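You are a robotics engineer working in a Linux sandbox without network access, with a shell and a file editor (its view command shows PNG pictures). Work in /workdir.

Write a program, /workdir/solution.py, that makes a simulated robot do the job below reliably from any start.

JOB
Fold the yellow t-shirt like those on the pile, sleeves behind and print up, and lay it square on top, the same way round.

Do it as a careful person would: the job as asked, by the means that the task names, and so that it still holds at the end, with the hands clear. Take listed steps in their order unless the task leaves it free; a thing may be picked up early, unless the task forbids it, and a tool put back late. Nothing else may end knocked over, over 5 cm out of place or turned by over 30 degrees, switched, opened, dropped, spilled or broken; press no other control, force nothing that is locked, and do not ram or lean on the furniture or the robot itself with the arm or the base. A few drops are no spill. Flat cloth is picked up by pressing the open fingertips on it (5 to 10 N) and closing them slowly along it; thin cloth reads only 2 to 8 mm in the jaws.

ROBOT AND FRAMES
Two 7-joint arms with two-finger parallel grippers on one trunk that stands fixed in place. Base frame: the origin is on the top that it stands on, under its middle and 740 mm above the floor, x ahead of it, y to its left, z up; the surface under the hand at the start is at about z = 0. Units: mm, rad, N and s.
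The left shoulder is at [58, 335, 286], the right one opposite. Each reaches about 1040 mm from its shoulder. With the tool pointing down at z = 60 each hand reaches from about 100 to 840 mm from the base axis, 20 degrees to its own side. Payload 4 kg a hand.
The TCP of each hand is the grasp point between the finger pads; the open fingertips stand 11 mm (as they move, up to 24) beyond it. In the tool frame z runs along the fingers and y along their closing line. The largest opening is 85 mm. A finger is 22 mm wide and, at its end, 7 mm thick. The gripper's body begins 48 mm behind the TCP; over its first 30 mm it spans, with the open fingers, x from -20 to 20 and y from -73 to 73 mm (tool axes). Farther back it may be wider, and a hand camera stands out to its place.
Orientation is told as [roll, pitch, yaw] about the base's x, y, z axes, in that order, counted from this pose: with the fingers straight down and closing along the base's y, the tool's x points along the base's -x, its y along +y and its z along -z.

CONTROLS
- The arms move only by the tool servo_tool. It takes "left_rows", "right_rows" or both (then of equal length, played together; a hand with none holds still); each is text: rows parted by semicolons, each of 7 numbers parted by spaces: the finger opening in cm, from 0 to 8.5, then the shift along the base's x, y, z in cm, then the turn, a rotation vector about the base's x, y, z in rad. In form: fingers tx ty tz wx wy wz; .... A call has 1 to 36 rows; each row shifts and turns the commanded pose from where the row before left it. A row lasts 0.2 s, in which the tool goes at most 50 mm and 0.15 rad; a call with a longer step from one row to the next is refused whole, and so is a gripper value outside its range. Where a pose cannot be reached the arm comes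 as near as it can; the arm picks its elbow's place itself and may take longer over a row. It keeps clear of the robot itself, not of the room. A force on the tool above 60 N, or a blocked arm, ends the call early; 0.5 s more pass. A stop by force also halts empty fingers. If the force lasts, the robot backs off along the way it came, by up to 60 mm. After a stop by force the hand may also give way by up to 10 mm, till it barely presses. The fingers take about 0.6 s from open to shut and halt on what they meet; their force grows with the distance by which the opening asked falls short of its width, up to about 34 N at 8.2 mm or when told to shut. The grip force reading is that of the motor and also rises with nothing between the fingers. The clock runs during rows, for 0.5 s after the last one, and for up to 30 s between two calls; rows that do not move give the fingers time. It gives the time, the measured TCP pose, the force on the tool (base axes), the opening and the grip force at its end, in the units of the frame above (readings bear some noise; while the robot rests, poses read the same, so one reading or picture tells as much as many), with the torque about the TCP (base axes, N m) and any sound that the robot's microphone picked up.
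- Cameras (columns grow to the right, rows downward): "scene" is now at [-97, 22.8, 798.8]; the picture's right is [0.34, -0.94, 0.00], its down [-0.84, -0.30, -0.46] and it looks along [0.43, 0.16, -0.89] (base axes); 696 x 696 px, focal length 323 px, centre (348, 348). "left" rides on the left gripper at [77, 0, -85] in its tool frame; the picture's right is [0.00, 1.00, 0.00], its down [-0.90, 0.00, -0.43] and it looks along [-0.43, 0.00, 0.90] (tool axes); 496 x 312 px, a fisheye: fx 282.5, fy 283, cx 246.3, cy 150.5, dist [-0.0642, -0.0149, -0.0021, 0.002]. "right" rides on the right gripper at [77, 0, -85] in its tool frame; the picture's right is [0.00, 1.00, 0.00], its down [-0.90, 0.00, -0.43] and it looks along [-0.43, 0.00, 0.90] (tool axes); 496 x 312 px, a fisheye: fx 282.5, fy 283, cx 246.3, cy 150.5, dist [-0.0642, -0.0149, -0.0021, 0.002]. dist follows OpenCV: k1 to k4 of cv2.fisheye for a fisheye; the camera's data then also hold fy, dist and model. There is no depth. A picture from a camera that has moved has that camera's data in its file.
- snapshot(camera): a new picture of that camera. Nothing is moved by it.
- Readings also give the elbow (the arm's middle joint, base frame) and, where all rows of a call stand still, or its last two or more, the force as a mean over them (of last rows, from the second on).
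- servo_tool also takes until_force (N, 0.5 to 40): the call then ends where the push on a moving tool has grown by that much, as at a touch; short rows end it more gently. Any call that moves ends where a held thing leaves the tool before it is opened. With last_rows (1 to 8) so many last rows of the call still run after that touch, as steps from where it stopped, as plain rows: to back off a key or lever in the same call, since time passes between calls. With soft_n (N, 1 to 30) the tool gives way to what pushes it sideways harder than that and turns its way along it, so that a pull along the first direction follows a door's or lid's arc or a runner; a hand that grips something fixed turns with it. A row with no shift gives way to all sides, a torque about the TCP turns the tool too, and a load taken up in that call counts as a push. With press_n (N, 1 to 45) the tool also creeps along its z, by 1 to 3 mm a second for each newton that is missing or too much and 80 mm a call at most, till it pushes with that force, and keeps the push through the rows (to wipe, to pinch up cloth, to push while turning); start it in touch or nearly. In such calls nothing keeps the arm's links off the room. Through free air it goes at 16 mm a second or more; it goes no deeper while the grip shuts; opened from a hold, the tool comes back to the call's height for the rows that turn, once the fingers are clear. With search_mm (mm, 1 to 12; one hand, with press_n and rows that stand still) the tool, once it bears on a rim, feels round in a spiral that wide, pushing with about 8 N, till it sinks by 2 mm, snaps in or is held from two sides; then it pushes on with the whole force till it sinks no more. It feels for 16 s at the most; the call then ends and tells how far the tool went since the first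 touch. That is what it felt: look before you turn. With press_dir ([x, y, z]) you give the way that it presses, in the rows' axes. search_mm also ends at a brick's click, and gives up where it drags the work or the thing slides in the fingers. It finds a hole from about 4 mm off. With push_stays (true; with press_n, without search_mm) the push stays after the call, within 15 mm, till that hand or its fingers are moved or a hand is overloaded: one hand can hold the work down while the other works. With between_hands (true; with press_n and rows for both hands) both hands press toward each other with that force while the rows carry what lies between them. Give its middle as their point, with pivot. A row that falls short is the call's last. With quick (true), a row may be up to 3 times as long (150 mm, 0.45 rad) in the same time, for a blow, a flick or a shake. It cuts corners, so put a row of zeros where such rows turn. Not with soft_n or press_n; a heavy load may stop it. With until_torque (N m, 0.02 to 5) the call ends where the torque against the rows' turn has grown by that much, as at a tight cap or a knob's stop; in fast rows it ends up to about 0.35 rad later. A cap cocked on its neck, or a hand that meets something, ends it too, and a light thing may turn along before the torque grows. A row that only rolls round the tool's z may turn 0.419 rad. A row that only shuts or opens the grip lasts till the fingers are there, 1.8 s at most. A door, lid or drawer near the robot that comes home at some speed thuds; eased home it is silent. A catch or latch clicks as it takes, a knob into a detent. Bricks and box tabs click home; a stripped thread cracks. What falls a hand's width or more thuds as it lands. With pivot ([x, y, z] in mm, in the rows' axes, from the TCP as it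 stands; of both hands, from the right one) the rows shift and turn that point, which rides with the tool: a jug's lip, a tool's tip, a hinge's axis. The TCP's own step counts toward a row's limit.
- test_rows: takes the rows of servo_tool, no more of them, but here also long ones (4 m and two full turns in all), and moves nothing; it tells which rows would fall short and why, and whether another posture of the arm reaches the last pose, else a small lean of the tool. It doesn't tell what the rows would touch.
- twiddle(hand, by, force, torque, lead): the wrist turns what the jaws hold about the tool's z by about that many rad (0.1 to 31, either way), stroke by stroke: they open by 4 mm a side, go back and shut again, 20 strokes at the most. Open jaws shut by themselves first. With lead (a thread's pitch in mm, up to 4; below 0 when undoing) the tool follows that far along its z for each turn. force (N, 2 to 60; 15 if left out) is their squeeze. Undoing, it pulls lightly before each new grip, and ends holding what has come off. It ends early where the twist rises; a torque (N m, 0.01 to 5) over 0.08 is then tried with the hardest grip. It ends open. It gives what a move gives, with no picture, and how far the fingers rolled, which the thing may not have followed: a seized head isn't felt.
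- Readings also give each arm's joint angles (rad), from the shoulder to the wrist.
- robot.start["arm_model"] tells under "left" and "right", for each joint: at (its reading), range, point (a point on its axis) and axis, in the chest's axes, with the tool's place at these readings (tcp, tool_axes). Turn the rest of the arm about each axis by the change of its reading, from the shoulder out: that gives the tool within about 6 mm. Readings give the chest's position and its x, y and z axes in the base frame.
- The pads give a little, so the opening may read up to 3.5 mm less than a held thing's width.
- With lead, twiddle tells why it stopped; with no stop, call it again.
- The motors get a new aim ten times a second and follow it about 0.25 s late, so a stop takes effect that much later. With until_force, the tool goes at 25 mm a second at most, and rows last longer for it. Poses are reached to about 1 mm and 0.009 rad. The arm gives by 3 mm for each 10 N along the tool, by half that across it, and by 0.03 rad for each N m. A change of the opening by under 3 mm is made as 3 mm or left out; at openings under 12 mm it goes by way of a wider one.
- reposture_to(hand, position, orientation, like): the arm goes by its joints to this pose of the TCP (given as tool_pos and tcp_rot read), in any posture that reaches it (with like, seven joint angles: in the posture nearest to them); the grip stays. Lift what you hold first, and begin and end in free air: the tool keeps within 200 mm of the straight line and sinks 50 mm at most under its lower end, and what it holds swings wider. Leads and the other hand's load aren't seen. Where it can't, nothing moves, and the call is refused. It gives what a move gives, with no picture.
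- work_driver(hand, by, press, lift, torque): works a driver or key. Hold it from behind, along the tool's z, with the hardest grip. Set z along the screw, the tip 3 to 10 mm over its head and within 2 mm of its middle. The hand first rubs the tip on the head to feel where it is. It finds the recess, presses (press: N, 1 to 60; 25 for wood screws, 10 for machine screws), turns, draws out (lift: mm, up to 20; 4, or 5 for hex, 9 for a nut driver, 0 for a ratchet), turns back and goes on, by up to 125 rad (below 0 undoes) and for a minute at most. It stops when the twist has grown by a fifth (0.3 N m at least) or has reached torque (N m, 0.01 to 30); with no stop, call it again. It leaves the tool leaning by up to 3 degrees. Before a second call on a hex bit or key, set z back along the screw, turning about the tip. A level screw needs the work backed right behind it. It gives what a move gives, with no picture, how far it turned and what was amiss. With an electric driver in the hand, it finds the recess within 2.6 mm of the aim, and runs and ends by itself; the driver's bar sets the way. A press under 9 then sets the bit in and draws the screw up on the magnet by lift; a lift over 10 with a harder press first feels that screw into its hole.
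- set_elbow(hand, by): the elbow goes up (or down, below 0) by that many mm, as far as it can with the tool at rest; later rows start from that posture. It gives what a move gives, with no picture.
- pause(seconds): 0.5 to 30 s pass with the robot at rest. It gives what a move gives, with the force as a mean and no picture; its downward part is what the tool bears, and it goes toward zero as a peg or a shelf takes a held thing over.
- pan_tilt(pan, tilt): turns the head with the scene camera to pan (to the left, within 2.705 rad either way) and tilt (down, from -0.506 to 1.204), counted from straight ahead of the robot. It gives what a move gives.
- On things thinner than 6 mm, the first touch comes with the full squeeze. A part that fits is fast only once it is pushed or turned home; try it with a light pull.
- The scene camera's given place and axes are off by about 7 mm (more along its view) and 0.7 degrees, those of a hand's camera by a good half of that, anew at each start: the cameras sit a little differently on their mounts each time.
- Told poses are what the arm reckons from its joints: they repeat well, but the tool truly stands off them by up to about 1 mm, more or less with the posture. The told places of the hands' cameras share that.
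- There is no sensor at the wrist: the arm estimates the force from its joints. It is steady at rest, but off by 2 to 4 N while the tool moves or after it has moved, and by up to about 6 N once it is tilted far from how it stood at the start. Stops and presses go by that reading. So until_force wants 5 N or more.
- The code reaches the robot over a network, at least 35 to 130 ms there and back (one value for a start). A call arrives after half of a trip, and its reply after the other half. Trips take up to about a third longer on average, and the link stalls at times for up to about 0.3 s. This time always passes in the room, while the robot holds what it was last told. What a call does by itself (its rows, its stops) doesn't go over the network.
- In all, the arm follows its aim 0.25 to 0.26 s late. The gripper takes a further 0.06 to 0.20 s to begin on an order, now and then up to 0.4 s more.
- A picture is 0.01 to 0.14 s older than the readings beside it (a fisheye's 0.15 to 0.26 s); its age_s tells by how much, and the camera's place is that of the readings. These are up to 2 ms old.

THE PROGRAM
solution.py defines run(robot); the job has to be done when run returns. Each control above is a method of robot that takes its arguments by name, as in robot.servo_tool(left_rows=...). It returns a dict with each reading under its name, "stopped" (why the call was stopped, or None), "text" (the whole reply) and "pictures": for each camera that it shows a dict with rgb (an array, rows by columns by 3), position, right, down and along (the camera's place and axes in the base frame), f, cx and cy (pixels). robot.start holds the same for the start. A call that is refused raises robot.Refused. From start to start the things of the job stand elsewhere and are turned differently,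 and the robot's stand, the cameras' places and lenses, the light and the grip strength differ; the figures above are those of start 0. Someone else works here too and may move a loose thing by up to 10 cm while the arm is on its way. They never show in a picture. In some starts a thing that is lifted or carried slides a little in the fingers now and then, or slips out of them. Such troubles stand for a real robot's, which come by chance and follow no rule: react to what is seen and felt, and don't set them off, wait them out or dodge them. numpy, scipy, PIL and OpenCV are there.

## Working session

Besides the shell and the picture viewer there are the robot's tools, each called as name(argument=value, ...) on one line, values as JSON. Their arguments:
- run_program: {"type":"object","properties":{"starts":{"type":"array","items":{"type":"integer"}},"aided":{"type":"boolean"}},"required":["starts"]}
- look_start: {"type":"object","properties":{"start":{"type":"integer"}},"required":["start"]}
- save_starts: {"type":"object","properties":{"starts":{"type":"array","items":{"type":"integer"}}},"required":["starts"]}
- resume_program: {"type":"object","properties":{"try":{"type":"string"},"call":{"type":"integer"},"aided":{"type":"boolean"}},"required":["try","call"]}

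Start 0 reads:
time: 0.0
left_tool_pos: [396.2, 593.9, 327.2]
left_tcp_rot: [0.0, 0.0, 0.002]
left_wrist_force: [0.0, 0.0, 0.0]
left_torque: [0.0, 0.0, 0.0]
left_width: 85.1
left_gripper_force: 0.1
left_joint angles: [-0.452, 0.283, 0.297, 1.466, -0.084, 1.405, -2.391]
left_elbow: [164.9, 386.9, 688.9]
right_tool_pos: [375.2, 28.4, 283.6]
right_tcp_rot: [-0.002, 0.0, 0.002]
right_wrist_force: [0.0, 0.0, 0.0]
right_torque: [0.0, 0.0, 0.0]
right_width: 85.1
right_gripper_force: 0.1
right_joint angles: [0.855, 0.422, 0.014, 1.395, -0.005, 1.326, 2.3]
right_elbow: [177.1, -203.1, 669.9]
chest position: [-0.1, 0.0, 285.6]
chest axes: [[1.0, 0.0, 0.0], [0.0, 1.0, 0.0], [0.0, 0.0, 1.0]]
head pan, tilt: [0.349, 1.098]
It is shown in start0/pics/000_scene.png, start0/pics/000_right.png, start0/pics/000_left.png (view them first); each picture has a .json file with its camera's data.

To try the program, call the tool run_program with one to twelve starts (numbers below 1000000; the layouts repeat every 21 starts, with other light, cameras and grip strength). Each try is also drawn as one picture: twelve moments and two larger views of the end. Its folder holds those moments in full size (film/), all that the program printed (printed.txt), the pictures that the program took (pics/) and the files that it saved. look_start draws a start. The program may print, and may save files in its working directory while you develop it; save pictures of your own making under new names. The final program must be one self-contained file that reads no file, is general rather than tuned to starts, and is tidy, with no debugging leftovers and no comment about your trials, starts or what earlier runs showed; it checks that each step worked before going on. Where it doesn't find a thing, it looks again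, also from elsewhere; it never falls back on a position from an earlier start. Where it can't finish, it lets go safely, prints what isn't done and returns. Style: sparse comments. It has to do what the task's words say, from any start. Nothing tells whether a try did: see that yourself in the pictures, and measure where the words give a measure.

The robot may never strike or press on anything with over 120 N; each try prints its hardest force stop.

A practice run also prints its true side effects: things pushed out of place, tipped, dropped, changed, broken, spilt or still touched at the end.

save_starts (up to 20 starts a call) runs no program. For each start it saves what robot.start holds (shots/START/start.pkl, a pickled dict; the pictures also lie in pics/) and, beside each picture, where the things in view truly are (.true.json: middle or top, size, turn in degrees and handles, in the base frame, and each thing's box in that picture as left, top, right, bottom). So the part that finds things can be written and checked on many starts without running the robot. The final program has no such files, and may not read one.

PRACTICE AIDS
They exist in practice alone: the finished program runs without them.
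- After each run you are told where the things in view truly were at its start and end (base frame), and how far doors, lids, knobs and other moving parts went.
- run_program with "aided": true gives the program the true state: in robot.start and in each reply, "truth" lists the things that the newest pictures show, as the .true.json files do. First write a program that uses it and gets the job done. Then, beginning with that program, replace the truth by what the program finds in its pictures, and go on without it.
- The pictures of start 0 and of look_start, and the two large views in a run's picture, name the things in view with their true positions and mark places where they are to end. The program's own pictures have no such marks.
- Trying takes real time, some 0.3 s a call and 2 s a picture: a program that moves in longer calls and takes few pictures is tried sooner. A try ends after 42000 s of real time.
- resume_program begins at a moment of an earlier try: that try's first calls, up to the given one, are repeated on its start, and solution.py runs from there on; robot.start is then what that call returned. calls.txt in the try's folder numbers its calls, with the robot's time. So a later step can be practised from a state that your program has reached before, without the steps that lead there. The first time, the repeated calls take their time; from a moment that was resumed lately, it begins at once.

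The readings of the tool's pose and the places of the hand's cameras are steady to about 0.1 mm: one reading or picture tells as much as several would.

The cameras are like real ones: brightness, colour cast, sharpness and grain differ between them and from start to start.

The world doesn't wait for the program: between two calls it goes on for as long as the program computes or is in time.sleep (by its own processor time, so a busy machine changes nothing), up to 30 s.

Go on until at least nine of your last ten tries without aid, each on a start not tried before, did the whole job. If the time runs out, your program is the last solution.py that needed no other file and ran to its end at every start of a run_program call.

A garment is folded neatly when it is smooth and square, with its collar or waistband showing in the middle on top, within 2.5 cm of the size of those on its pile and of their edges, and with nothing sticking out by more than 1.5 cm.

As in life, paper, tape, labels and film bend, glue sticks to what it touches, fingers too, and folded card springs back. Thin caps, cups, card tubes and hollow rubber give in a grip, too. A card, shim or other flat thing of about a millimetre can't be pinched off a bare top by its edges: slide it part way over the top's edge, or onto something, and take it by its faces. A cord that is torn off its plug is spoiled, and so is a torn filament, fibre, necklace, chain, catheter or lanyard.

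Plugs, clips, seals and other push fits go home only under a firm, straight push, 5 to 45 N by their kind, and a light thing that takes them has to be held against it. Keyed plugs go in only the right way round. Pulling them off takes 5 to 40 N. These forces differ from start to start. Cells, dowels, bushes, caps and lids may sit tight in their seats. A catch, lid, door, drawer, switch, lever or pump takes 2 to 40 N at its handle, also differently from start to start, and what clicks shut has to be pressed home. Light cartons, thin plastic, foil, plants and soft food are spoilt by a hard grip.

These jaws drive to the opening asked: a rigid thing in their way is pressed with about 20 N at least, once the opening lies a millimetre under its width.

```bash
cd /workdir; ls -laR . | head -50; for f in start0/pics/*.json; do echo $f; cat $f; echo; done; nproc; free -g; python3 -V; pip list 2>/dev/null
```

```text
.:
total 16
drwxr-xr-x  4 agent agent 4096 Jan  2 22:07 .
drwxr-xr-x 22 root  root  4096 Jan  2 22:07 ..
drwxr-xr-x  2 agent agent 4096 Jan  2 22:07 pics
drwxr-xr-x  3 agent agent 4096 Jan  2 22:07 start0

./pics:
total 8
drwxr-xr-x 2 agent agent 4096 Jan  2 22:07 .
drwxr-xr-x 4 agent agent 4096 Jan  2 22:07 ..

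./start0:
total 12
drwxr-xr-x 3 agent agent 4096 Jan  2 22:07 .
drwxr-xr-x 4 agent agent 4096 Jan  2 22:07 ..
drwxr-xr-x 2 agent agent 4096 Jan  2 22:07 pics

./start0/pics:
total 1156
drwxr-xr-x 2 agent agent   4096 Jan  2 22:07 .
drwxr-xr-x 3 agent agent   4096 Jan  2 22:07 ..
-rw-r--r-- 1 agent agent    264 Jan  1  1970 000_left.json
-rw-r--r-- 1 agent agent 223481 Jan  1  1970 000_left.png
-rw-r--r-- 1 agent agent    269 Jan  1  1970 000_right.json
-rw-r--r-- 1 agent agent 192342 Jan  1  1970 000_right.png
-rw-r--r-- 1 agent agent    194 Jan  1  1970 000_scene.json
-rw-r--r-- 1 agent agent 744725 Jan  1  1970 000_scene.png
start0/pics/000_left.json
{"position": [318.8, 593.4, 412.1], "right": [-0.0002, 1.0, 0.0002], "down": [0.903, 0.0, 0.4297], "along": [0.4297, 0.0002, -0.903], "f": 282.5, "cx": 246.3, "cy": 150.5, "fy": 283.0, "dist": [-0.0642, -0.0149, -0.0021, 0.002], "model": "fisheye", "age_s": 0.227}
start0/pics/000_right.json
{"position": [298.4, 29.2, 368.1], "right": [-0.0008, 1.0, -0.0007], "down": [0.9031, 0.001, 0.4295], "along": [0.4295, -0.0003, -0.9031], "f": 282.5, "cx": 246.3, "cy": 150.5, "fy": 283.0, "dist": [-0.0642, -0.0149, -0.0021, 0.002], "model": "fisheye", "age_s": 0.223}
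start0/pics/000_scene.json
{"position": [-97.0, 22.8, 798.8], "right": [0.3414, -0.9399, 0.0], "down": [-0.8366, -0.3038, -0.4559], "along": [0.4285, 0.1556, -0.8901], "f": 323.1, "cx": 348.0, "cy": 348.0, "age_s": 0.036}
2
               total        used        free      shared  buff/cache   available
Mem:               3           0           3           0           0           3
Swap:              0           0           0
Python 3.13.15
```

View /workdir/start0/pics/000_scene.png

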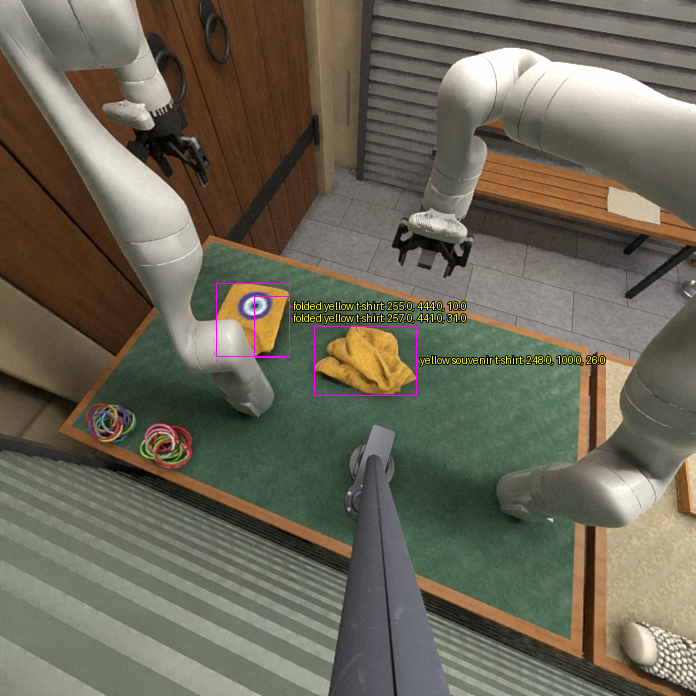

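View /workdir/start0/pics/000_right.png

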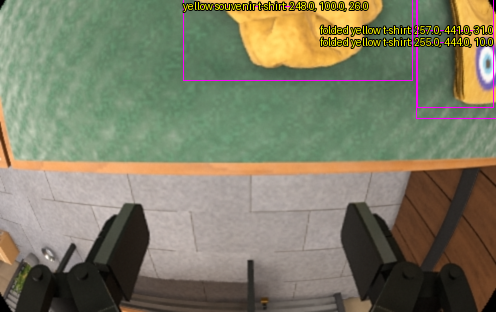

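View /workdir/start0/pics/000_left.png

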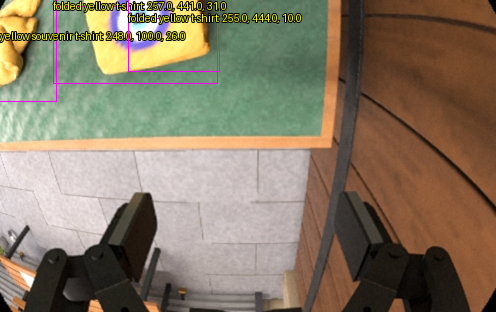

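save_starts(starts=[0,1,2,3,4,5,6,7,8,9,10,11,12,13,14,15,16,17,18,19])

```text
shots/0: start.pkl, pics/000_scene.true.json, pics/000_right.true.json, pics/000_left.true.json
shots/1: start.pkl, pics/000_scene.true.json, pics/000_right.true.json, pics/000_left.true.json
shots/2: start.pkl, pics/000_scene.true.json, pics/000_right.true.json, pics/000_left.true.json
shots/3: start.pkl, pics/000_scene.true.json, pics/000_right.true.json, pics/000_left.true.json
shots/4: start.pkl, pics/000_scene.true.json, pics/000_right.true.json, pics/000_left.true.json
shots/5: start.pkl, pics/000_scene.true.json, pics/000_right.true.json, pics/000_left.true.json
shots/6: start.pkl, pics/000_scene.true.json, pics/000_right.true.json, pics/000_left.true.json
shots/7: start.pkl, pics/000_scene.true.json, pics/000_right.true.json, pics/000_left.true.json
shots/8: start.pkl, pics/000_scene.true.json, pics/000_right.true.json, pics/000_left.true.json
shots/9: start.pkl, pics/000_scene.true.json, pics/000_right.true.json, pics/000_left.true.json
shots/10: start.pkl, pics/000_scene.true.json, pics/000_right.true.json, pics/000_left.true.json
shots/11: start.pkl, pics/000_scene.true.json, pics/000_right.true.json, pics/000_left.true.json
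shots/12: start.pkl, pics/000_scene.true.json, pics/000_right.true.json, pics/000_left.true.json
shots/13: start.pkl, pics/000_scene.true.json, pics/000_right.true.json, pics/000_left.true.json
shots/14: start.pkl, pics/000_scene.true.json, pics/000_right.true.json, pics/000_left.true.json
shots/15: start.pkl, pics/000_scene.true.json, pics/000_right.true.json, pics/000_left.true.json
shots/16: start.pkl, pics/000_scene.true.json, pics/000_right.true.json, pics/000_left.true.json
shots/17: start.pkl, pics/000_scene.true.json, pics/000_right.true.json, pics/000_left.true.json
shots/18: start.pkl, pics/000_scene.true.json, pics/000_right.true.json, pics/000_left.true.json
shots/19: start.pkl, pics/000_scene.true.json, pics/000_right.true.json, pics/000_left.true.json
```

```bash
cd /workdir; ls -R shots | head -30; python3 -c "
import numpy, scipy, PIL, cv2
print(numpy.__version__, scipy.__version__, PIL.__version__, cv2.__version__)
"; python3 -c "import matplotlib" ; python3 -c "import mujoco"; which gcc g++ cc
```

```text
shots:
0
1
10
11
12
13
14
15
16
17
18
19
2
3
4
5
6
7
8
9

shots/0:
pics
start.pkl

shots/0/pics:
000_left.json
000_left.png
000_left.true.json
2.3.5 1.16.1 12.3.0 4.12.0
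Traceback (most recent call last):
  File "<string>", line 1, in <module>
    import matplotlib
ModuleNotFoundError: No module named 'matplotlib'
which: no gcc in (/usr/local/sbin:/usr/local/bin:/usr/sbin:/usr/bin:/sbin:/bin)
which: no g++ in (/usr/local/sbin:/usr/local/bin:/usr/sbin:/usr/bin:/sbin:/bin)
which: no cc in (/usr/local/sbin:/usr/local/bin:/usr/sbin:/usr/bin:/sbin:/bin)
```

```bash
cd /workdir; cat shots/0/pics/000_scene.true.json; echo; cat shots/1/pics/000_scene.true.json; echo; python3 -c "
import pickle,pprint
d=pickle.load(open('shots/0/start.pkl','rb'))
for k,v in d.items():
    if k=='pictures':
        for c,p in v.items(): print(c,{a:(b if a!='rgb' else b.shape) for a,b in p.items()})
    else: print(k,':',v)
"
mkdir -p v; python3 -c "
import pickle,cv2,numpy as np
ims=[]
for s in range(20):
    d=pickle.load(open(f'shots/{s}/start.pkl','rb'))
    im=d['pictures']['scene']['rgb'][:,:,::-1].copy()
    cv2.putText(im,str(s),(10,40),0,1.3,(0,0,255),3)
    ims.append(cv2.resize(im,(464,464),interpolation=cv2.INTER_AREA))
cv2.imwrite('v/a.png',np.vstack([np.hstack(ims[i*4:i*4+4]) for i in range(3)]))
cv2.imwrite('v/b.png',np.vstack([np.hstack(ims[i*4:i*4+4]) for i in range(3,5)]))
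"
```

```text
{"time_s": 0.0, "things": [{"name": "yellow souvenir t-shirt", "centre": [248.0, 100.0, 26.0], "corners": [[173.0, 212.0, 7.0], [189.0, 2.0, 8.0], [348.0, 40.0, 5.0], [327.0, 162.0, 31.0]], "top_z": 73.0, "own_corners": [[232.0, 111.0, 1.0], [252.0, 47.0, 1.0], [264.0, 7.0, 5.0], [201.0, 187.0, 1.0]], "lies_open": 0.24, "neck": [221.0, -12.0, 1.0], "box": [314, 326, 416, 395]}, {"name": "folded yellow t-shirt", "centre": [257.0, 441.0, 31.0], "size": [189.0, 229.0, 21.0], "yaw": 99.0, "tilt": 0, "foot_top_z": [21.0, 42.0], "box": [216, 283, 289, 356]}, {"name": "folded yellow t-shirt", "centre": [255.0, 444.0, 10.0], "size": [189.0, 229.0, 21.0], "yaw": 96.0, "tilt": 0, "foot_top_z": [-2.0, 22.0], "box": [254, 296, 289, 357]}]}
{"time_s": 0.0, "things": [{"name": "yellow souvenir t-shirt", "centre": [273.0, 201.0, 26.0], "corners": [[334.0, 297.0, 8.0], [175.0, 264.0, 5.0], [192.0, 141.0, 31.0], [344.0, 86.0, 7.0]], "top_z": 73.0, "own_corners": [[288.0, 189.0, 1.0], [271.0, 254.0, 1.0], [259.0, 294.0, 5.0], [317.0, 112.0, 1.0]], "lies_open": 0.23, "neck": [303.0, 312.0, 1.0], "box": [268, 268, 371, 338]}, {"name": "folded yellow t-shirt", "centre": [255.0, -113.0, 31.0], "size": [189.0, 229.0, 21.0], "yaw": -118.0, "tilt": 0, "foot_top_z": [21.0, 42.0], "box": [390, 287, 495, 387]}, {"name": "folded yellow t-shirt", "centre": [248.0, -115.0, 10.0], "size": [189.0, 229.0, 21.0], "yaw": -121.0, "tilt": 0, "foot_top_z": [-2.0, 22.0], "box": [389, 337, 493, 392]}, {"name": "cord bracelet bundle", "centre": [570.0, -110.0, 17.0], "size": [120.0, 88.0, 34.0], "yaw": -84.0, "tilt": 0, "foot_top_z": [0.0, 34.0], "box": [437, 217, 483, 245]}]}
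stopped : None
text : time: 0.0
left_tool_pos: [396.2, 593.9, 327.2]
left_tcp_rot: [0.0, 0.0, 0.002]
left_wrist_force: [0.0, 0.0, 0.0]
left_torque: [0.0, 0.0, 0.0]
left_width: 85.1
left_gripper_force: 0.1
left_joint angles: [-0.452, 0.283, 0.297, 1.466, -0.084, 1.405, -2.391]
left_elbow: [164.9, 386.9, 688.9]
right_tool_pos: [375.2, 28.4, 283.6]
right_tcp_rot: [-0.002, 0.0, 0.002]
right_wrist_force: [0.0, 0.0, 0.0]
right_torque: [0.0, 0.0, 0.0]
right_width: 85.1
right_gripper_force: 0.1
right_joint angles: [0.855, 0.422, 0.014, 1.395, -0.005, 1.326, 2.3]
right_elbow: [177.1, -203.1, 669.9]
chest position: [-0.1, 0.0, 285.6]
chest axes: [[1.0, 0.0, 0.0], [0.0, 1.0, 0.0], [0.0, 0.0, 1.0]]
head pan, tilt: [0.349, 1.098]
time : 0.0
left_tool_pos : [396.2, 593.9, 327.2]
left_tcp_rot : [0.0, 0.0, 0.002]
left_wrist_force : [0.0, 0.0, 0.0]
left_torque : [0.0, 0.0, 0.0]
left_width : 85.1
left_gripper_force : 0.1
left_joint angles : [-0.452, 0.283, 0.297, 1.466, -0.084, 1.405, -2.391]
left_elbow : [164.9, 386.9, 688.9]
right_tool_pos : [375.2, 28.4, 283.6]
right_tcp_rot : [-0.002, 0.0, 0.002]
right_wrist_force : [0.0, 0.0, 0.0]
right_torque : [0.0, 0.0, 0.0]
right_width : 85.1
right_gripper_force : 0.1
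right_joint angles : [0.855, 0.422, 0.014, 1.395, -0.005, 1.326, 2.3]
right_elbow : [177.1, -203.1, 669.9]
chest position : [-0.1, 0.0, 285.6]
chest axes : [[1.0, 0.0, 0.0], [0.0, 1.0, 0.0], [0.0, 0.0, 1.0]]
head pan, tilt : [0.349, 1.098]
scene {'position': array([-97. ,  22.8, 798.8]), 'right': array([ 0.3414, -0.9399,  0.    ]), 'down': array([-0.8366, -0.3038, -0.4559]), 'along': array([ 0.4285,  0.1556, -0.8901]), 'f': 323.1, 'cx': 348.0, 'cy': 348.0, 'age_s': 0.036, 'rgb': (696, 696, 3)}
right {'position': array([298.4,  29.2, 368.1]), 'right': array([-8.e-04,  1.e+00, -7.e-04]), 'down': array([0.9031, 0.001 , 0.4295]), 'along': array([ 4.295e-01, -3.000e-04, -9.031e-01]), 'f': 282.5, 'cx': 246.3, 'cy': 150.5, 'fy': 283.0, 'dist': array([-0.0642, -0.0149, -0.0021,  0.002 ]), 'model': 'fisheye', 'age_s': 0.223, 'rgb': (312, 496, 3)}
left {'position': array([318.8, 593.4, 412.1]), 'right': array([-2.e-04,  1.e+00,  2.e-04]), 'down': array([0.903 , 0.    , 0.4297]), 'along': array([ 4.297e-01,  2.000e-04, -9.030e-01]), 'f': 282.5, 'cx': 246.3, 'cy': 150.5, 'fy': 283.0, 'dist': array([-0.0642, -0.0149, -0.0021,  0.002 ]), 'model': 'fisheye', 'age_s': 0.227, 'rgb': (312, 496, 3)}
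arm_model : {'left': {'at': [-0.45169, 0.28362, 0.29688, 1.46555, -0.08325, 1.40534, -2.39145], 'range': [[-3.05433, 3.05433], [-2.19911, 2.19911], [-3.05433, 3.05433], [0.03491, 2.53073], [-3.05433, 3.05433], [-2.04204, 2.04204], [-3.05433, 3.05433]], 'point': [[60.0, 330.0, -128.3], [57.7, 334.8, 0.0], [107.8, 366.3, 202.0], [165.0, 387.3, 403.5], [319.6, 522.8, 368.5], [396.0, 594.0, 351.0], [396.1, 593.8, 183.6]], 'axis': [[0.0, 0.0, -1.0], [-0.4365, 0.8997, 0.0], [0.2517, 0.1221, 0.9601], [-0.6701, 0.7377, 0.0818], [0.7209, 0.6731, -0.1652], [-0.6825, 0.7309, -0.0001], [-0.0002, -0.0004, -1.0]], 'slides': [False, False, False, False, False, False, False], 'tcp': [396.1, 593.8, 41.5], 'tool_axes': [[-1.0, -0.0011, 0.0002], [-0.0011, 1.0, -0.0004], [-0.0002, -0.0004, -1.0]]}, 'right': {'at': [0.85521, 0.42254, 0.01309, 1.39382, -0.00506, 1.3268, 2.30104], 'range': [[-3.05433, 3.05433], [-2.19911, 2.19911], [-3.05433, 3.05433], [0.03491, 2.53073], [-3.05433, 3.05433], [-2.04204, 2.04204], [-3.05433, 3.05433]], 'point': [[60.0, -330.0, -128.3], [64.1, -333.5, 0.0], [125.5, -272.6, 191.9], [177.3, -203.2, 383.8], [307.2, -48.2, 333.1], [375.5, 28.6, 307.3], [375.2, 28.5, 139.9]], 'axis': [[0.0, 0.0, 1.0], [-0.7548, 0.656, 0.0], [-0.269, -0.3095, -0.9121], [-0.7469, 0.665, -0.0054], [-0.646, -0.7236, 0.243], [-0.7461, 0.6659, -0.0004], [0.0007, 0.0014, 1.0]], 'slides': [False, False, False, False, False, False, False], 'tcp': [375.1, 28.3, -2.2], 'tool_axes': [[-1.0, -0.0016, 0.0007], [-0.0016, 1.0, -0.0014], [-0.0007, -0.0014, -1.0]]}}
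```

View /workdir/v/a.png

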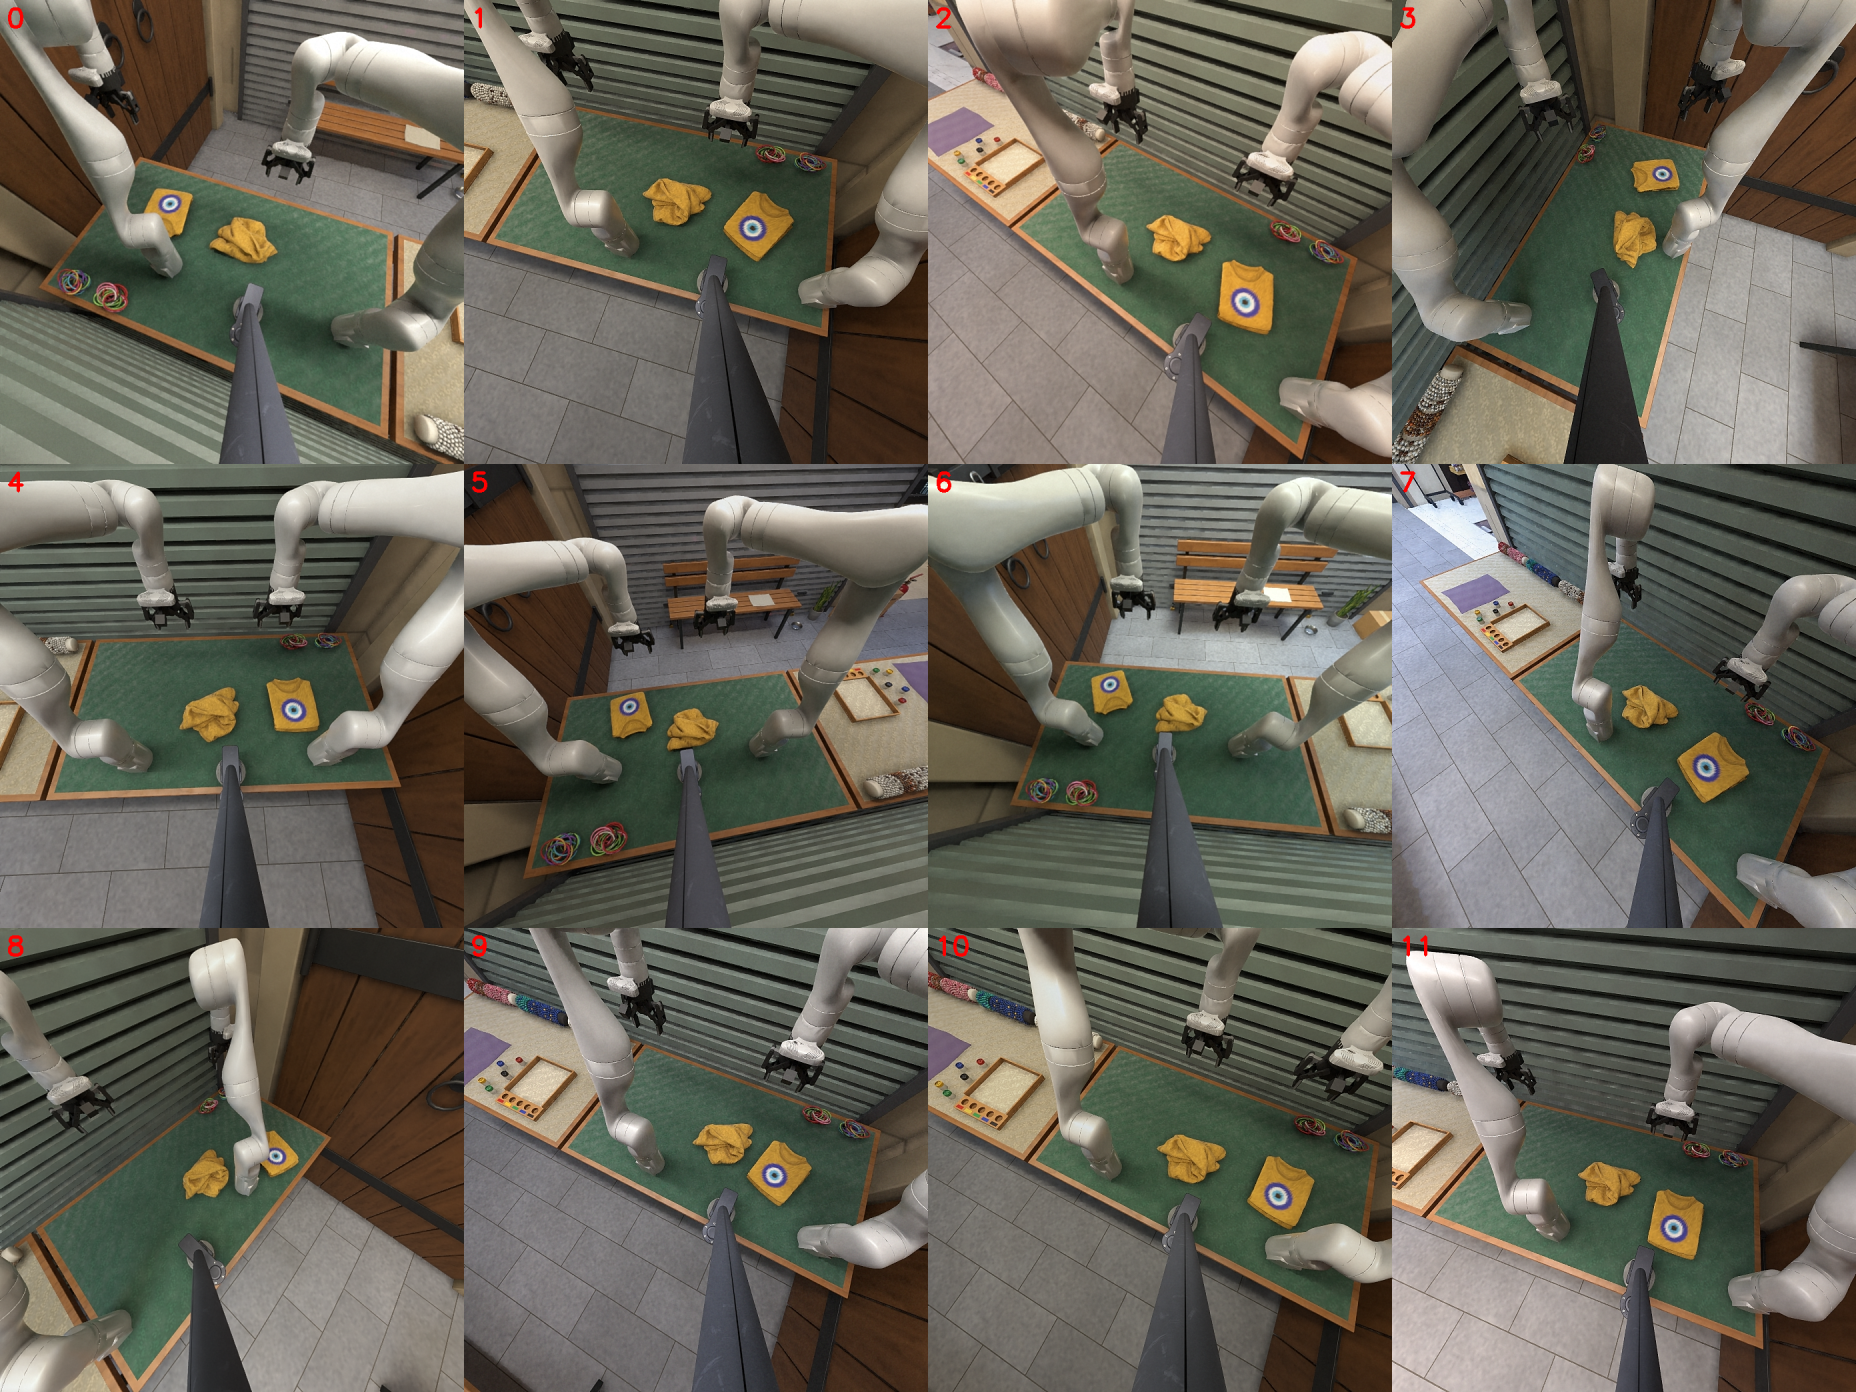

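View /workdir/v/b.png

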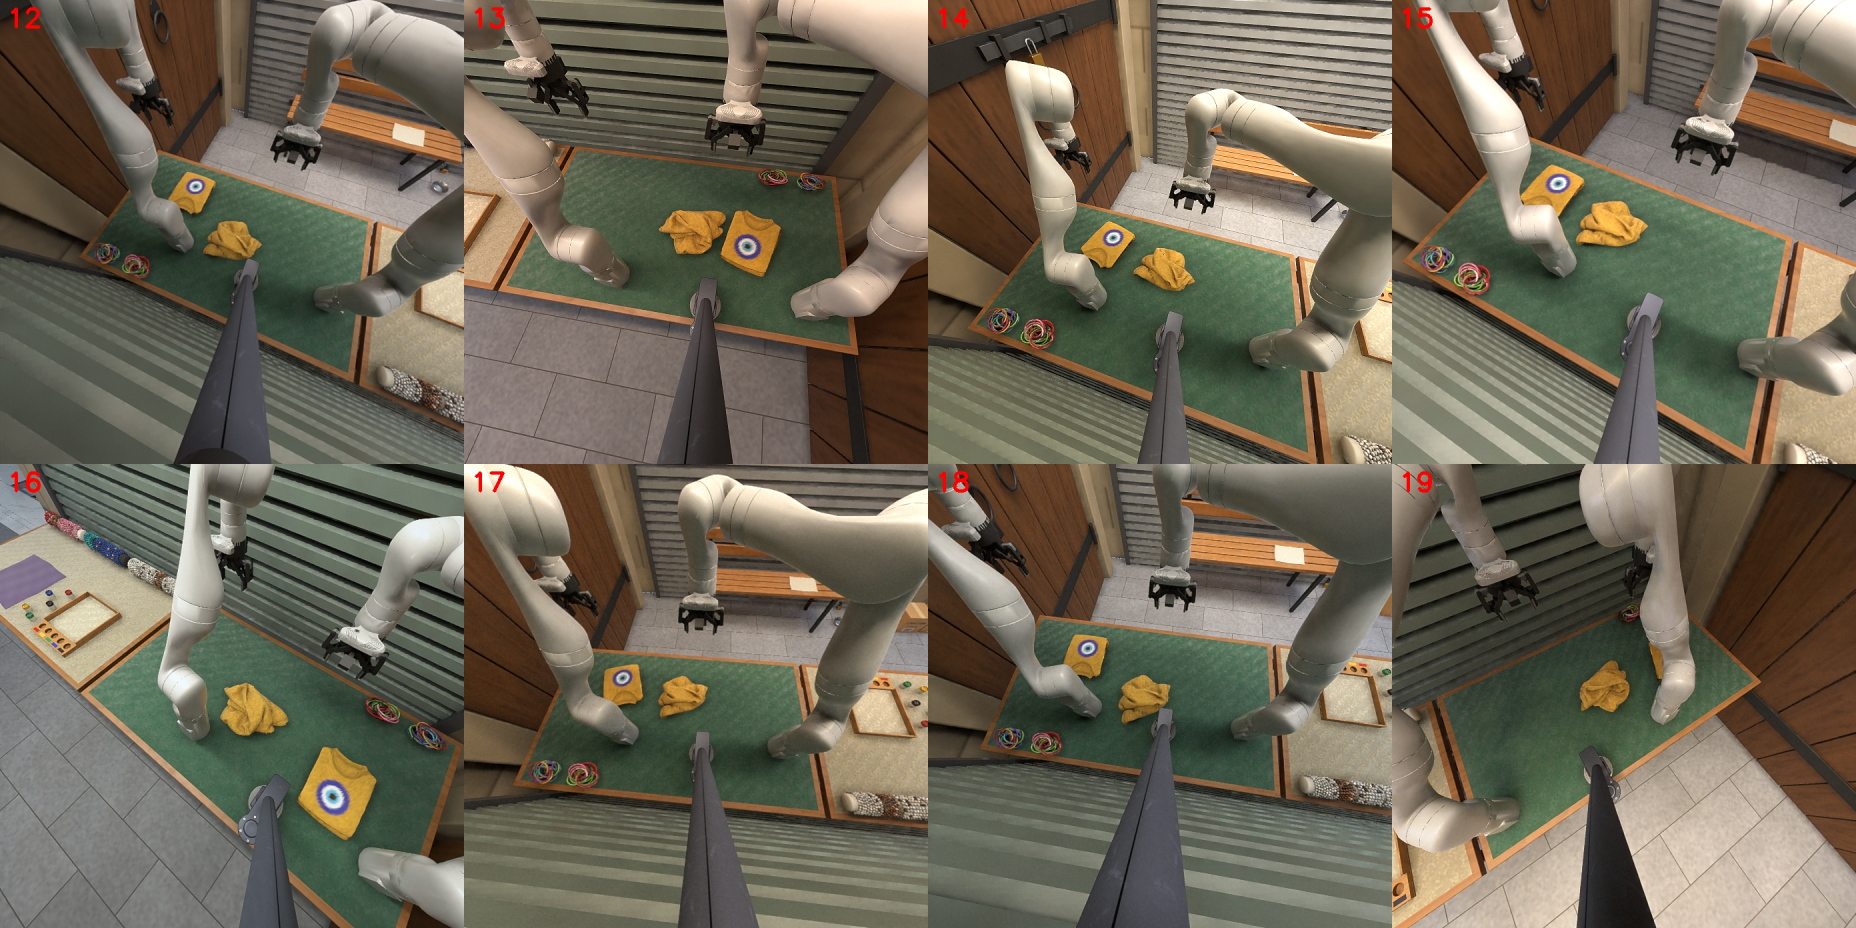

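```bash
cd /workdir; cat > tv.py <<'E'
import pickle,cv2,numpy as np,json
def project(p,P):
    d=P-np.asarray(p['position'],float)
    x=d@np.asarray(p['right']);y=d@np.asarray(p['down']);z=d@np.asarray(p['along'])
    if p.get('model')=='fisheye':
        r=np.hypot(x,y)+1e-9;t=np.arctan2(r,z);k=p['dist']
        td=t*(1+k[0]*t**2+k[1]*t**4+k[2]*t**6+k[3]*t**8)
        u=p['cx']+p['f']*td*x/r;v=p['cy']+p['fy']*td*y/r
        bad=t>1.3
    else:
        u=p['cx']+p['f']*x/z;v=p['cy']+p['f']*y/z;bad=z<1
    return np.where(bad,-1e3,u),np.where(bad,-1e3,v)
def top(p,xr=(-500,900),yr=(-900,900),res=3,z=0):
    xs=np.arange(xr[1],xr[0],-res);ys=np.arange(yr[1],yr[0],-res)
    X,Y=np.meshgrid(xs,ys,indexing='ij')
    u,v=project(p,np.stack([X,Y,0*X+z],-1))
    return cv2.remap(p['rgb'],u.astype('f4'),v.astype('f4'),cv2.INTER_CUBIC)
E
python3 -c "
from tv import *
ims=[]
for s in range(20):
    d=pickle.load(open(f'shots/{s}/start.pkl','rb'))
    t=json.load(open(f'shots/{s}/pics/000_scene.true.json'))
    p=d['pictures']['scene']
    print(s,d['left_tool_pos'],d['right_tool_pos'],p['position'],p['f'],d['arm_model']['left']['point'][0],d['chest position'],d['head pan, tilt'] if 'head pan, tilt' in d else '')
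    for th in t['things']:
        if 'bracelet' in th['name']: print('     br',th['centre'])
        elif 'folded' in th['name']: print('     pile',th['centre'],th['size'],th['yaw'])
        elif 'shirt' in th['name']: print('     sh',th['centre'],th['own_corners'],th['neck'],th['lies_open'],th['top_z'])
    im=top(p,res=4,xr=(-500,1000),yr=(-920,920))[:,:,::-1].copy()
    cv2.putText(im,str(s),(10,40),0,1.3,(0,0,255),3)
    for y in (330,-330,0): cv2.circle(im,((920-y)//4,(1000-60*(y!=0))//4),12,(255,0,0),2)
    ims.append(im)
cv2.imwrite('v/a.png',np.vstack([np.hstack(ims[i*4:i*4+4]) for i in range(5)]))
"
```

```text
0 [396.2, 593.9, 327.2] [375.2, 28.4, 283.6] [-97.   22.8 798.8] 323.1 [60.0, 330.0, -128.3] [-0.1, 0.0, 285.6] [0.349, 1.098]
     sh [248.0, 100.0, 26.0] [[232.0, 111.0, 1.0], [252.0, 47.0, 1.0], [264.0, 7.0, 5.0], [201.0, 187.0, 1.0]] [221.0, -12.0, 1.0] 0.24 73.0
     pile [257.0, 441.0, 31.0] [189.0, 229.0, 21.0] 99.0
     pile [255.0, 444.0, 10.0] [189.0, 229.0, 21.0] 96.0
1 [462.9, 574.2, 269.9] [371.3, 58.6, 264.7] [-103.    14.6  792.4] 341.1 [60.0, 330.0, -128.3] [-0.1, 0.0, 285.8] [0.251, 1.201]
     sh [273.0, 201.0, 26.0] [[288.0, 189.0, 1.0], [271.0, 254.0, 1.0], [259.0, 294.0, 5.0], [317.0, 112.0, 1.0]] [303.0, 312.0, 1.0] 0.23 73.0
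     pile [255.0, -113.0, 31.0] [189.0, 229.0, 21.0] -118.0
     pile [248.0, -115.0, 10.0] [189.0, 229.0, 21.0] -121.0
     br [570.0, -110.0, 17.0]
2 [349.6, 484.1, 346.8] [371.6, 59.6, 327.8] [-102.    41.2  802.7] 333.9 [60.0, 330.0, -128.3] [0.0, -0.1, 285.7] [0.618, 1.042]
     sh [298.0, 232.0, 26.0] [[315.0, 224.0, 1.0], [288.0, 285.0, 1.0], [270.0, 323.0, 5.0], [356.0, 152.0, 1.0]] [311.0, 346.0, 1.0] 0.24 73.0
     pile [245.0, -82.0, 31.0] [189.0, 229.0, 21.0] -70.0
     pile [247.0, -88.0, 10.0] [189.0, 229.0, 21.0] -73.0
     br [570.0, -110.0, 17.0]
3 [456.5, -49.8, 365.0] [369.3, -506.1, 350.3] [-103.5  -25.6  794.7] 291.5 [60.0, 330.0, -128.3] [-0.2, 0.1, 285.7] [-0.426, 1.161]
     sh [179.0, -190.0, 26.0] [[195.0, -181.0, 1.0], [129.0, -171.0, 1.0], [88.0, -165.0, 5.0], [278.0, -186.0, 1.0]] [90.0, -118.0, 1.0] 0.24 73.0
     pile [412.0, -424.0, 31.0] [189.0, 229.0, 21.0] -18.0
     pile [422.0, -430.0, 10.0] [189.0, 229.0, 21.0] -21.0
     br [693.0, -169.0, 17.0]
4 [426.0, 172.0, 284.7] [432.1, -158.6, 275.5] [-94.4  -2.  797.7] 322.7 [60.0, 330.0, -128.3] [0.0, -0.0, 285.9] [-0.031, 1.115]
     sh [229.0, 63.0, 26.0] [[248.0, 59.0, 1.0], [206.0, 111.0, 1.0], [180.0, 144.0, 5.0], [305.0, -1.0, 1.0]] [213.0, 177.0, 1.0] 0.24 73.0
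     pile [258.0, -252.0, 31.0] [189.0, 229.0, 21.0] -88.0
     br [570.0, -310.0, 17.0]
     pile [257.0, -260.0, 10.0] [189.0, 229.0, 21.0] -91.0
     br [570.0, -470.0, 17.0]
5 [438.2, 139.2, 293.6] [431.6, -157.9, 353.3] [-90.1 -11.1 802.3] 259.5 [60.0, 330.0, -128.3] [0.0, -0.0, 285.8] [-0.157, 1.047]
     sh [183.0, -29.0, 26.0] [[166.0, -19.0, 1.0], [190.0, -82.0, 1.0], [206.0, -121.0, 5.0], [129.0, 54.0, 1.0]] [164.0, -142.0, 1.0] 0.24 73.0
     pile [302.0, 247.0, 31.0] [189.0, 229.0, 21.0] 99.0
     pile [300.0, 249.0, 10.0] [189.0, 229.0, 21.0] 97.0
6 [436.5, 141.5, 352.3] [412.4, -204.0, 343.4] [-95.9   4.7 796.5] 261.9 [60.0, 330.0, -128.3] [-0.1, 0.1, 285.6] [0.073, 1.133]
     sh [186.0, -58.0, 26.0] [[169.0, -50.0, 1.0], [201.0, -109.0, 1.0], [221.0, -146.0, 5.0], [123.0, 18.0, 1.0]] [182.0, -173.0, 1.0] 0.24 73.0
     pile [277.0, 283.0, 31.0] [189.0, 229.0, 21.0] 111.0
     pile [275.0, 290.0, 10.0] [189.0, 229.0, 21.0] 109.0
7 [472.8, 585.5, 270.1] [374.2, 42.7, 266.8] [-107.6   49.6  803.7] 301.1 [60.0, 330.0, -128.3] [0.1, -0.1, 285.8] [0.757, 1.028]
     sh [268.0, 259.0, 26.0] [[284.0, 249.0, 1.0], [262.0, 312.0, 1.0], [248.0, 352.0, 5.0], [318.0, 173.0, 1.0]] [291.0, 371.0, 1.0] 0.24 73.0
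     pile [249.0, -75.0, 31.0] [189.0, 229.0, 21.0] -108.0
     pile [245.0, -81.0, 10.0] [189.0, 229.0, 21.0] -110.0
     br [570.0, -110.0, 17.0]
     br [570.0, -270.0, 17.0]
8 [454.6, -68.7, 364.9] [455.2, -626.8, 280.7] [-113.5  -53.4  802.4] 282.7 [60.0, 330.0, -128.3] [0.2, 0.1, 285.8] [-0.853, 1.045]
     sh [226.0, -253.0, 26.0] [[242.0, -263.0, 1.0], [219.0, -200.0, 1.0], [204.0, -161.0, 5.0], [278.0, -337.0, 1.0]] [246.0, -140.0, 1.0] 0.24 73.0
     br [520.0, -560.0, 17.0]
     br [520.0, -720.0, 17.0]
9 [422.9, 494.4, 301.0] [376.6, 1.9, 315.4] [-107.4   26.6  792.4] 297.9 [60.0, 330.0, -128.3] [0.1, 0.1, 285.8] [0.468, 1.201]
     sh [283.0, 100.0, 26.0] [[302.0, 97.0, 1.0], [257.0, 146.0, 1.0], [228.0, 177.0, 5.0], [363.0, 41.0, 1.0]] [260.0, 212.0, 1.0] 0.24 73.0
     pile [255.0, -142.0, 31.0] [189.0, 229.0, 21.0] -107.0
     pile [250.0, -150.0, 10.0] [189.0, 229.0, 21.0] -109.0
     br [570.0, -210.0, 17.0]
10 [434.8, 150.2, 285.2] [428.2, -168.1, 312.9] [-106.8   25.3  792.4] 328.0 [60.0, 330.0, -128.3] [-0.1, 0.1, 285.7] [0.445, 1.201]
     sh [235.0, 62.0, 26.0] [[252.0, 53.0, 1.0], [226.0, 115.0, 1.0], [209.0, 153.0, 5.0], [291.0, -19.0, 1.0]] [250.0, 176.0, 1.0] 0.24 73.0
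     pile [261.0, -272.0, 31.0] [189.0, 229.0, 21.0] -96.0
     br [570.0, -310.0, 17.0]
     pile [259.0, -286.0, 10.0] [189.0, 229.0, 21.0] -99.0
     br [570.0, -470.0, 17.0]
11 [440.5, 609.9, 273.5] [375.1, 28.8, 296.9] [-88.4  23.7 807.2] 318.7 [60.0, 330.0, -128.3] [-0.0, -0.1, 285.8] [0.319, 0.979]
     sh [294.0, 212.0, 26.0] [[309.0, 200.0, 1.0], [292.0, 265.0, 1.0], [280.0, 305.0, 5.0], [338.0, 123.0, 1.0]] [324.0, 323.0, 1.0] 0.24 73.0
     pile [221.0, -80.0, 31.0] [189.0, 229.0, 21.0] -90.0
     pile [220.0, -90.0, 10.0] [189.0, 229.0, 21.0] -93.0
     br [570.0, -110.0, 17.0]
12 [408.0, 535.7, 307.8] [376.3, 3.6, 324.0] [-104.9   22.8  792.9] 269.3 [60.0, 330.0, -128.3] [0.1, -0.2, 285.7] [0.393, 1.19]
     sh [139.0, 125.0, 26.0] [[121.0, 131.0, 1.0], [157.0, 74.0, 1.0], [180.0, 39.0, 5.0], [71.0, 196.0, 1.0]] [143.0, 10.0, 1.0] 0.24 73.0
     pile [305.0, 405.0, 31.0] [189.0, 229.0, 21.0] 89.0
     pile [307.0, 415.0, 10.0] [189.0, 229.0, 21.0] 86.0
13 [450.3, 484.4, 344.0] [376.5, -9.6, 336.6] [-95.5  11.4 797.5] 333.6 [60.0, 330.0, -128.3] [0.1, 0.0, 285.8] [0.175, 1.119]
     sh [278.0, 80.0, 26.0] [[295.0, 71.0, 1.0], [269.0, 133.0, 1.0], [252.0, 171.0, 5.0], [333.0, -2.0, 1.0]] [293.0, 194.0, 1.0] 0.24 73.0
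     pile [264.0, -134.0, 31.0] [189.0, 229.0, 21.0] -105.0
     pile [259.0, -142.0, 10.0] [189.0, 229.0, 21.0] -108.0
     br [570.0, -210.0, 17.0]
14 [496.0, 565.5, 263.3] [373.9, 43.4, 311.9] [-87.1  21.4 807.8] 291.0 [60.0, 330.0, -128.3] [0.1, 0.0, 285.8] [0.286, 0.972]
     sh [255.0, 95.0, 26.0] [[240.0, 107.0, 1.0], [252.0, 41.0, 1.0], [260.0, 0.0, 5.0], [218.0, 186.0, 1.0]] [215.0, -13.0, 1.0] 0.24 73.0
     pile [296.0, 380.0, 31.0] [189.0, 229.0, 21.0] 75.0
     pile [300.0, 388.0, 10.0] [189.0, 229.0, 21.0] 72.0
15 [427.3, 622.1, 279.0] [374.1, 40.6, 323.9] [-100.9   28.6  797.6] 353.9 [60.0, 330.0, -128.3] [0.0, -0.1, 285.7] [0.45, 1.115]
     sh [256.0, 249.0, 26.0] [[237.0, 252.0, 1.0], [282.0, 203.0, 1.0], [311.0, 172.0, 5.0], [176.0, 308.0, 1.0]] [280.0, 137.0, 1.0] 0.24 73.0
     pile [288.0, 517.0, 31.0] [189.0, 229.0, 21.0] 87.0
     pile [289.0, 529.0, 10.0] [189.0, 229.0, 21.0] 84.0
16 [481.6, 499.8, 264.8] [374.2, 40.1, 278.3] [-105.9   43.5  801. ] 351.8 [60.0, 330.0, -128.3] [0.0, -0.1, 285.7] [0.677, 1.065]
     sh [228.0, 211.0, 26.0] [[242.0, 198.0, 1.0], [233.0, 264.0, 1.0], [227.0, 306.0, 5.0], [260.0, 118.0, 1.0]] [273.0, 317.0, 1.0] 0.24 73.0
     br [520.0, -160.0, 17.0]
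     pile [177.0, -148.0, 31.0] [189.0, 229.0, 21.0] -88.0
     pile [176.0, -156.0, 10.0] [189.0, 229.0, 21.0] -91.0
17 [448.4, 499.5, 299.5] [374.4, 38.7, 328.5] [-96.3   5.9 796.3] 267.8 [60.0, 330.0, -128.3] [-0.0, 0.1, 285.7] [0.093, 1.136]
     sh [257.0, 118.0, 26.0] [[238.0, 121.0, 1.0], [283.0, 72.0, 1.0], [312.0, 41.0, 5.0], [177.0, 176.0, 1.0]] [281.0, 6.0, 1.0] 0.24 73.0
     pile [286.0, 404.0, 31.0] [189.0, 229.0, 21.0] 106.0
     pile [284.0, 408.0, 10.0] [189.0, 229.0, 21.0] 104.0
18 [440.6, 610.3, 309.2] [375.2, 31.3, 300.0] [-105.6    8.   789.7] 272.1 [60.0, 330.0, -128.3] [-0.1, -0.1, 285.8] [0.147, 1.246]
     sh [127.0, 113.0, 26.0] [[108.0, 113.0, 1.0], [159.0, 70.0, 1.0], [192.0, 44.0, 5.0], [40.0, 159.0, 1.0]] [166.0, 5.0, 1.0] 0.24 73.0
     pile [293.0, 411.0, 31.0] [189.0, 229.0, 21.0] 90.0
     pile [294.0, 421.0, 10.0] [189.0, 229.0, 21.0] 87.0
19 [458.1, -39.8, 365.1] [393.4, -439.7, 309.9] [-105.8  -35.2  796.8] 315.3 [60.0, 330.0, -128.3] [0.0, 0.1, 285.7] [-0.576, 1.129]
     sh [283.0, -197.0, 26.0] [[300.0, -204.0, 1.0], [268.0, -146.0, 1.0], [247.0, -109.0, 5.0], [347.0, -272.0, 1.0]] [285.0, -82.0, 1.0] 0.24 73.0
     pile [242.0, -519.0, 31.0] [189.0, 229.0, 21.0] -117.0
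     br [570.0, -510.0, 17.0]
     pile [235.0, -521.0, 10.0] [189.0, 229.0, 21.0] -119.0
     br [570.0, -670.0, 17.0]
```

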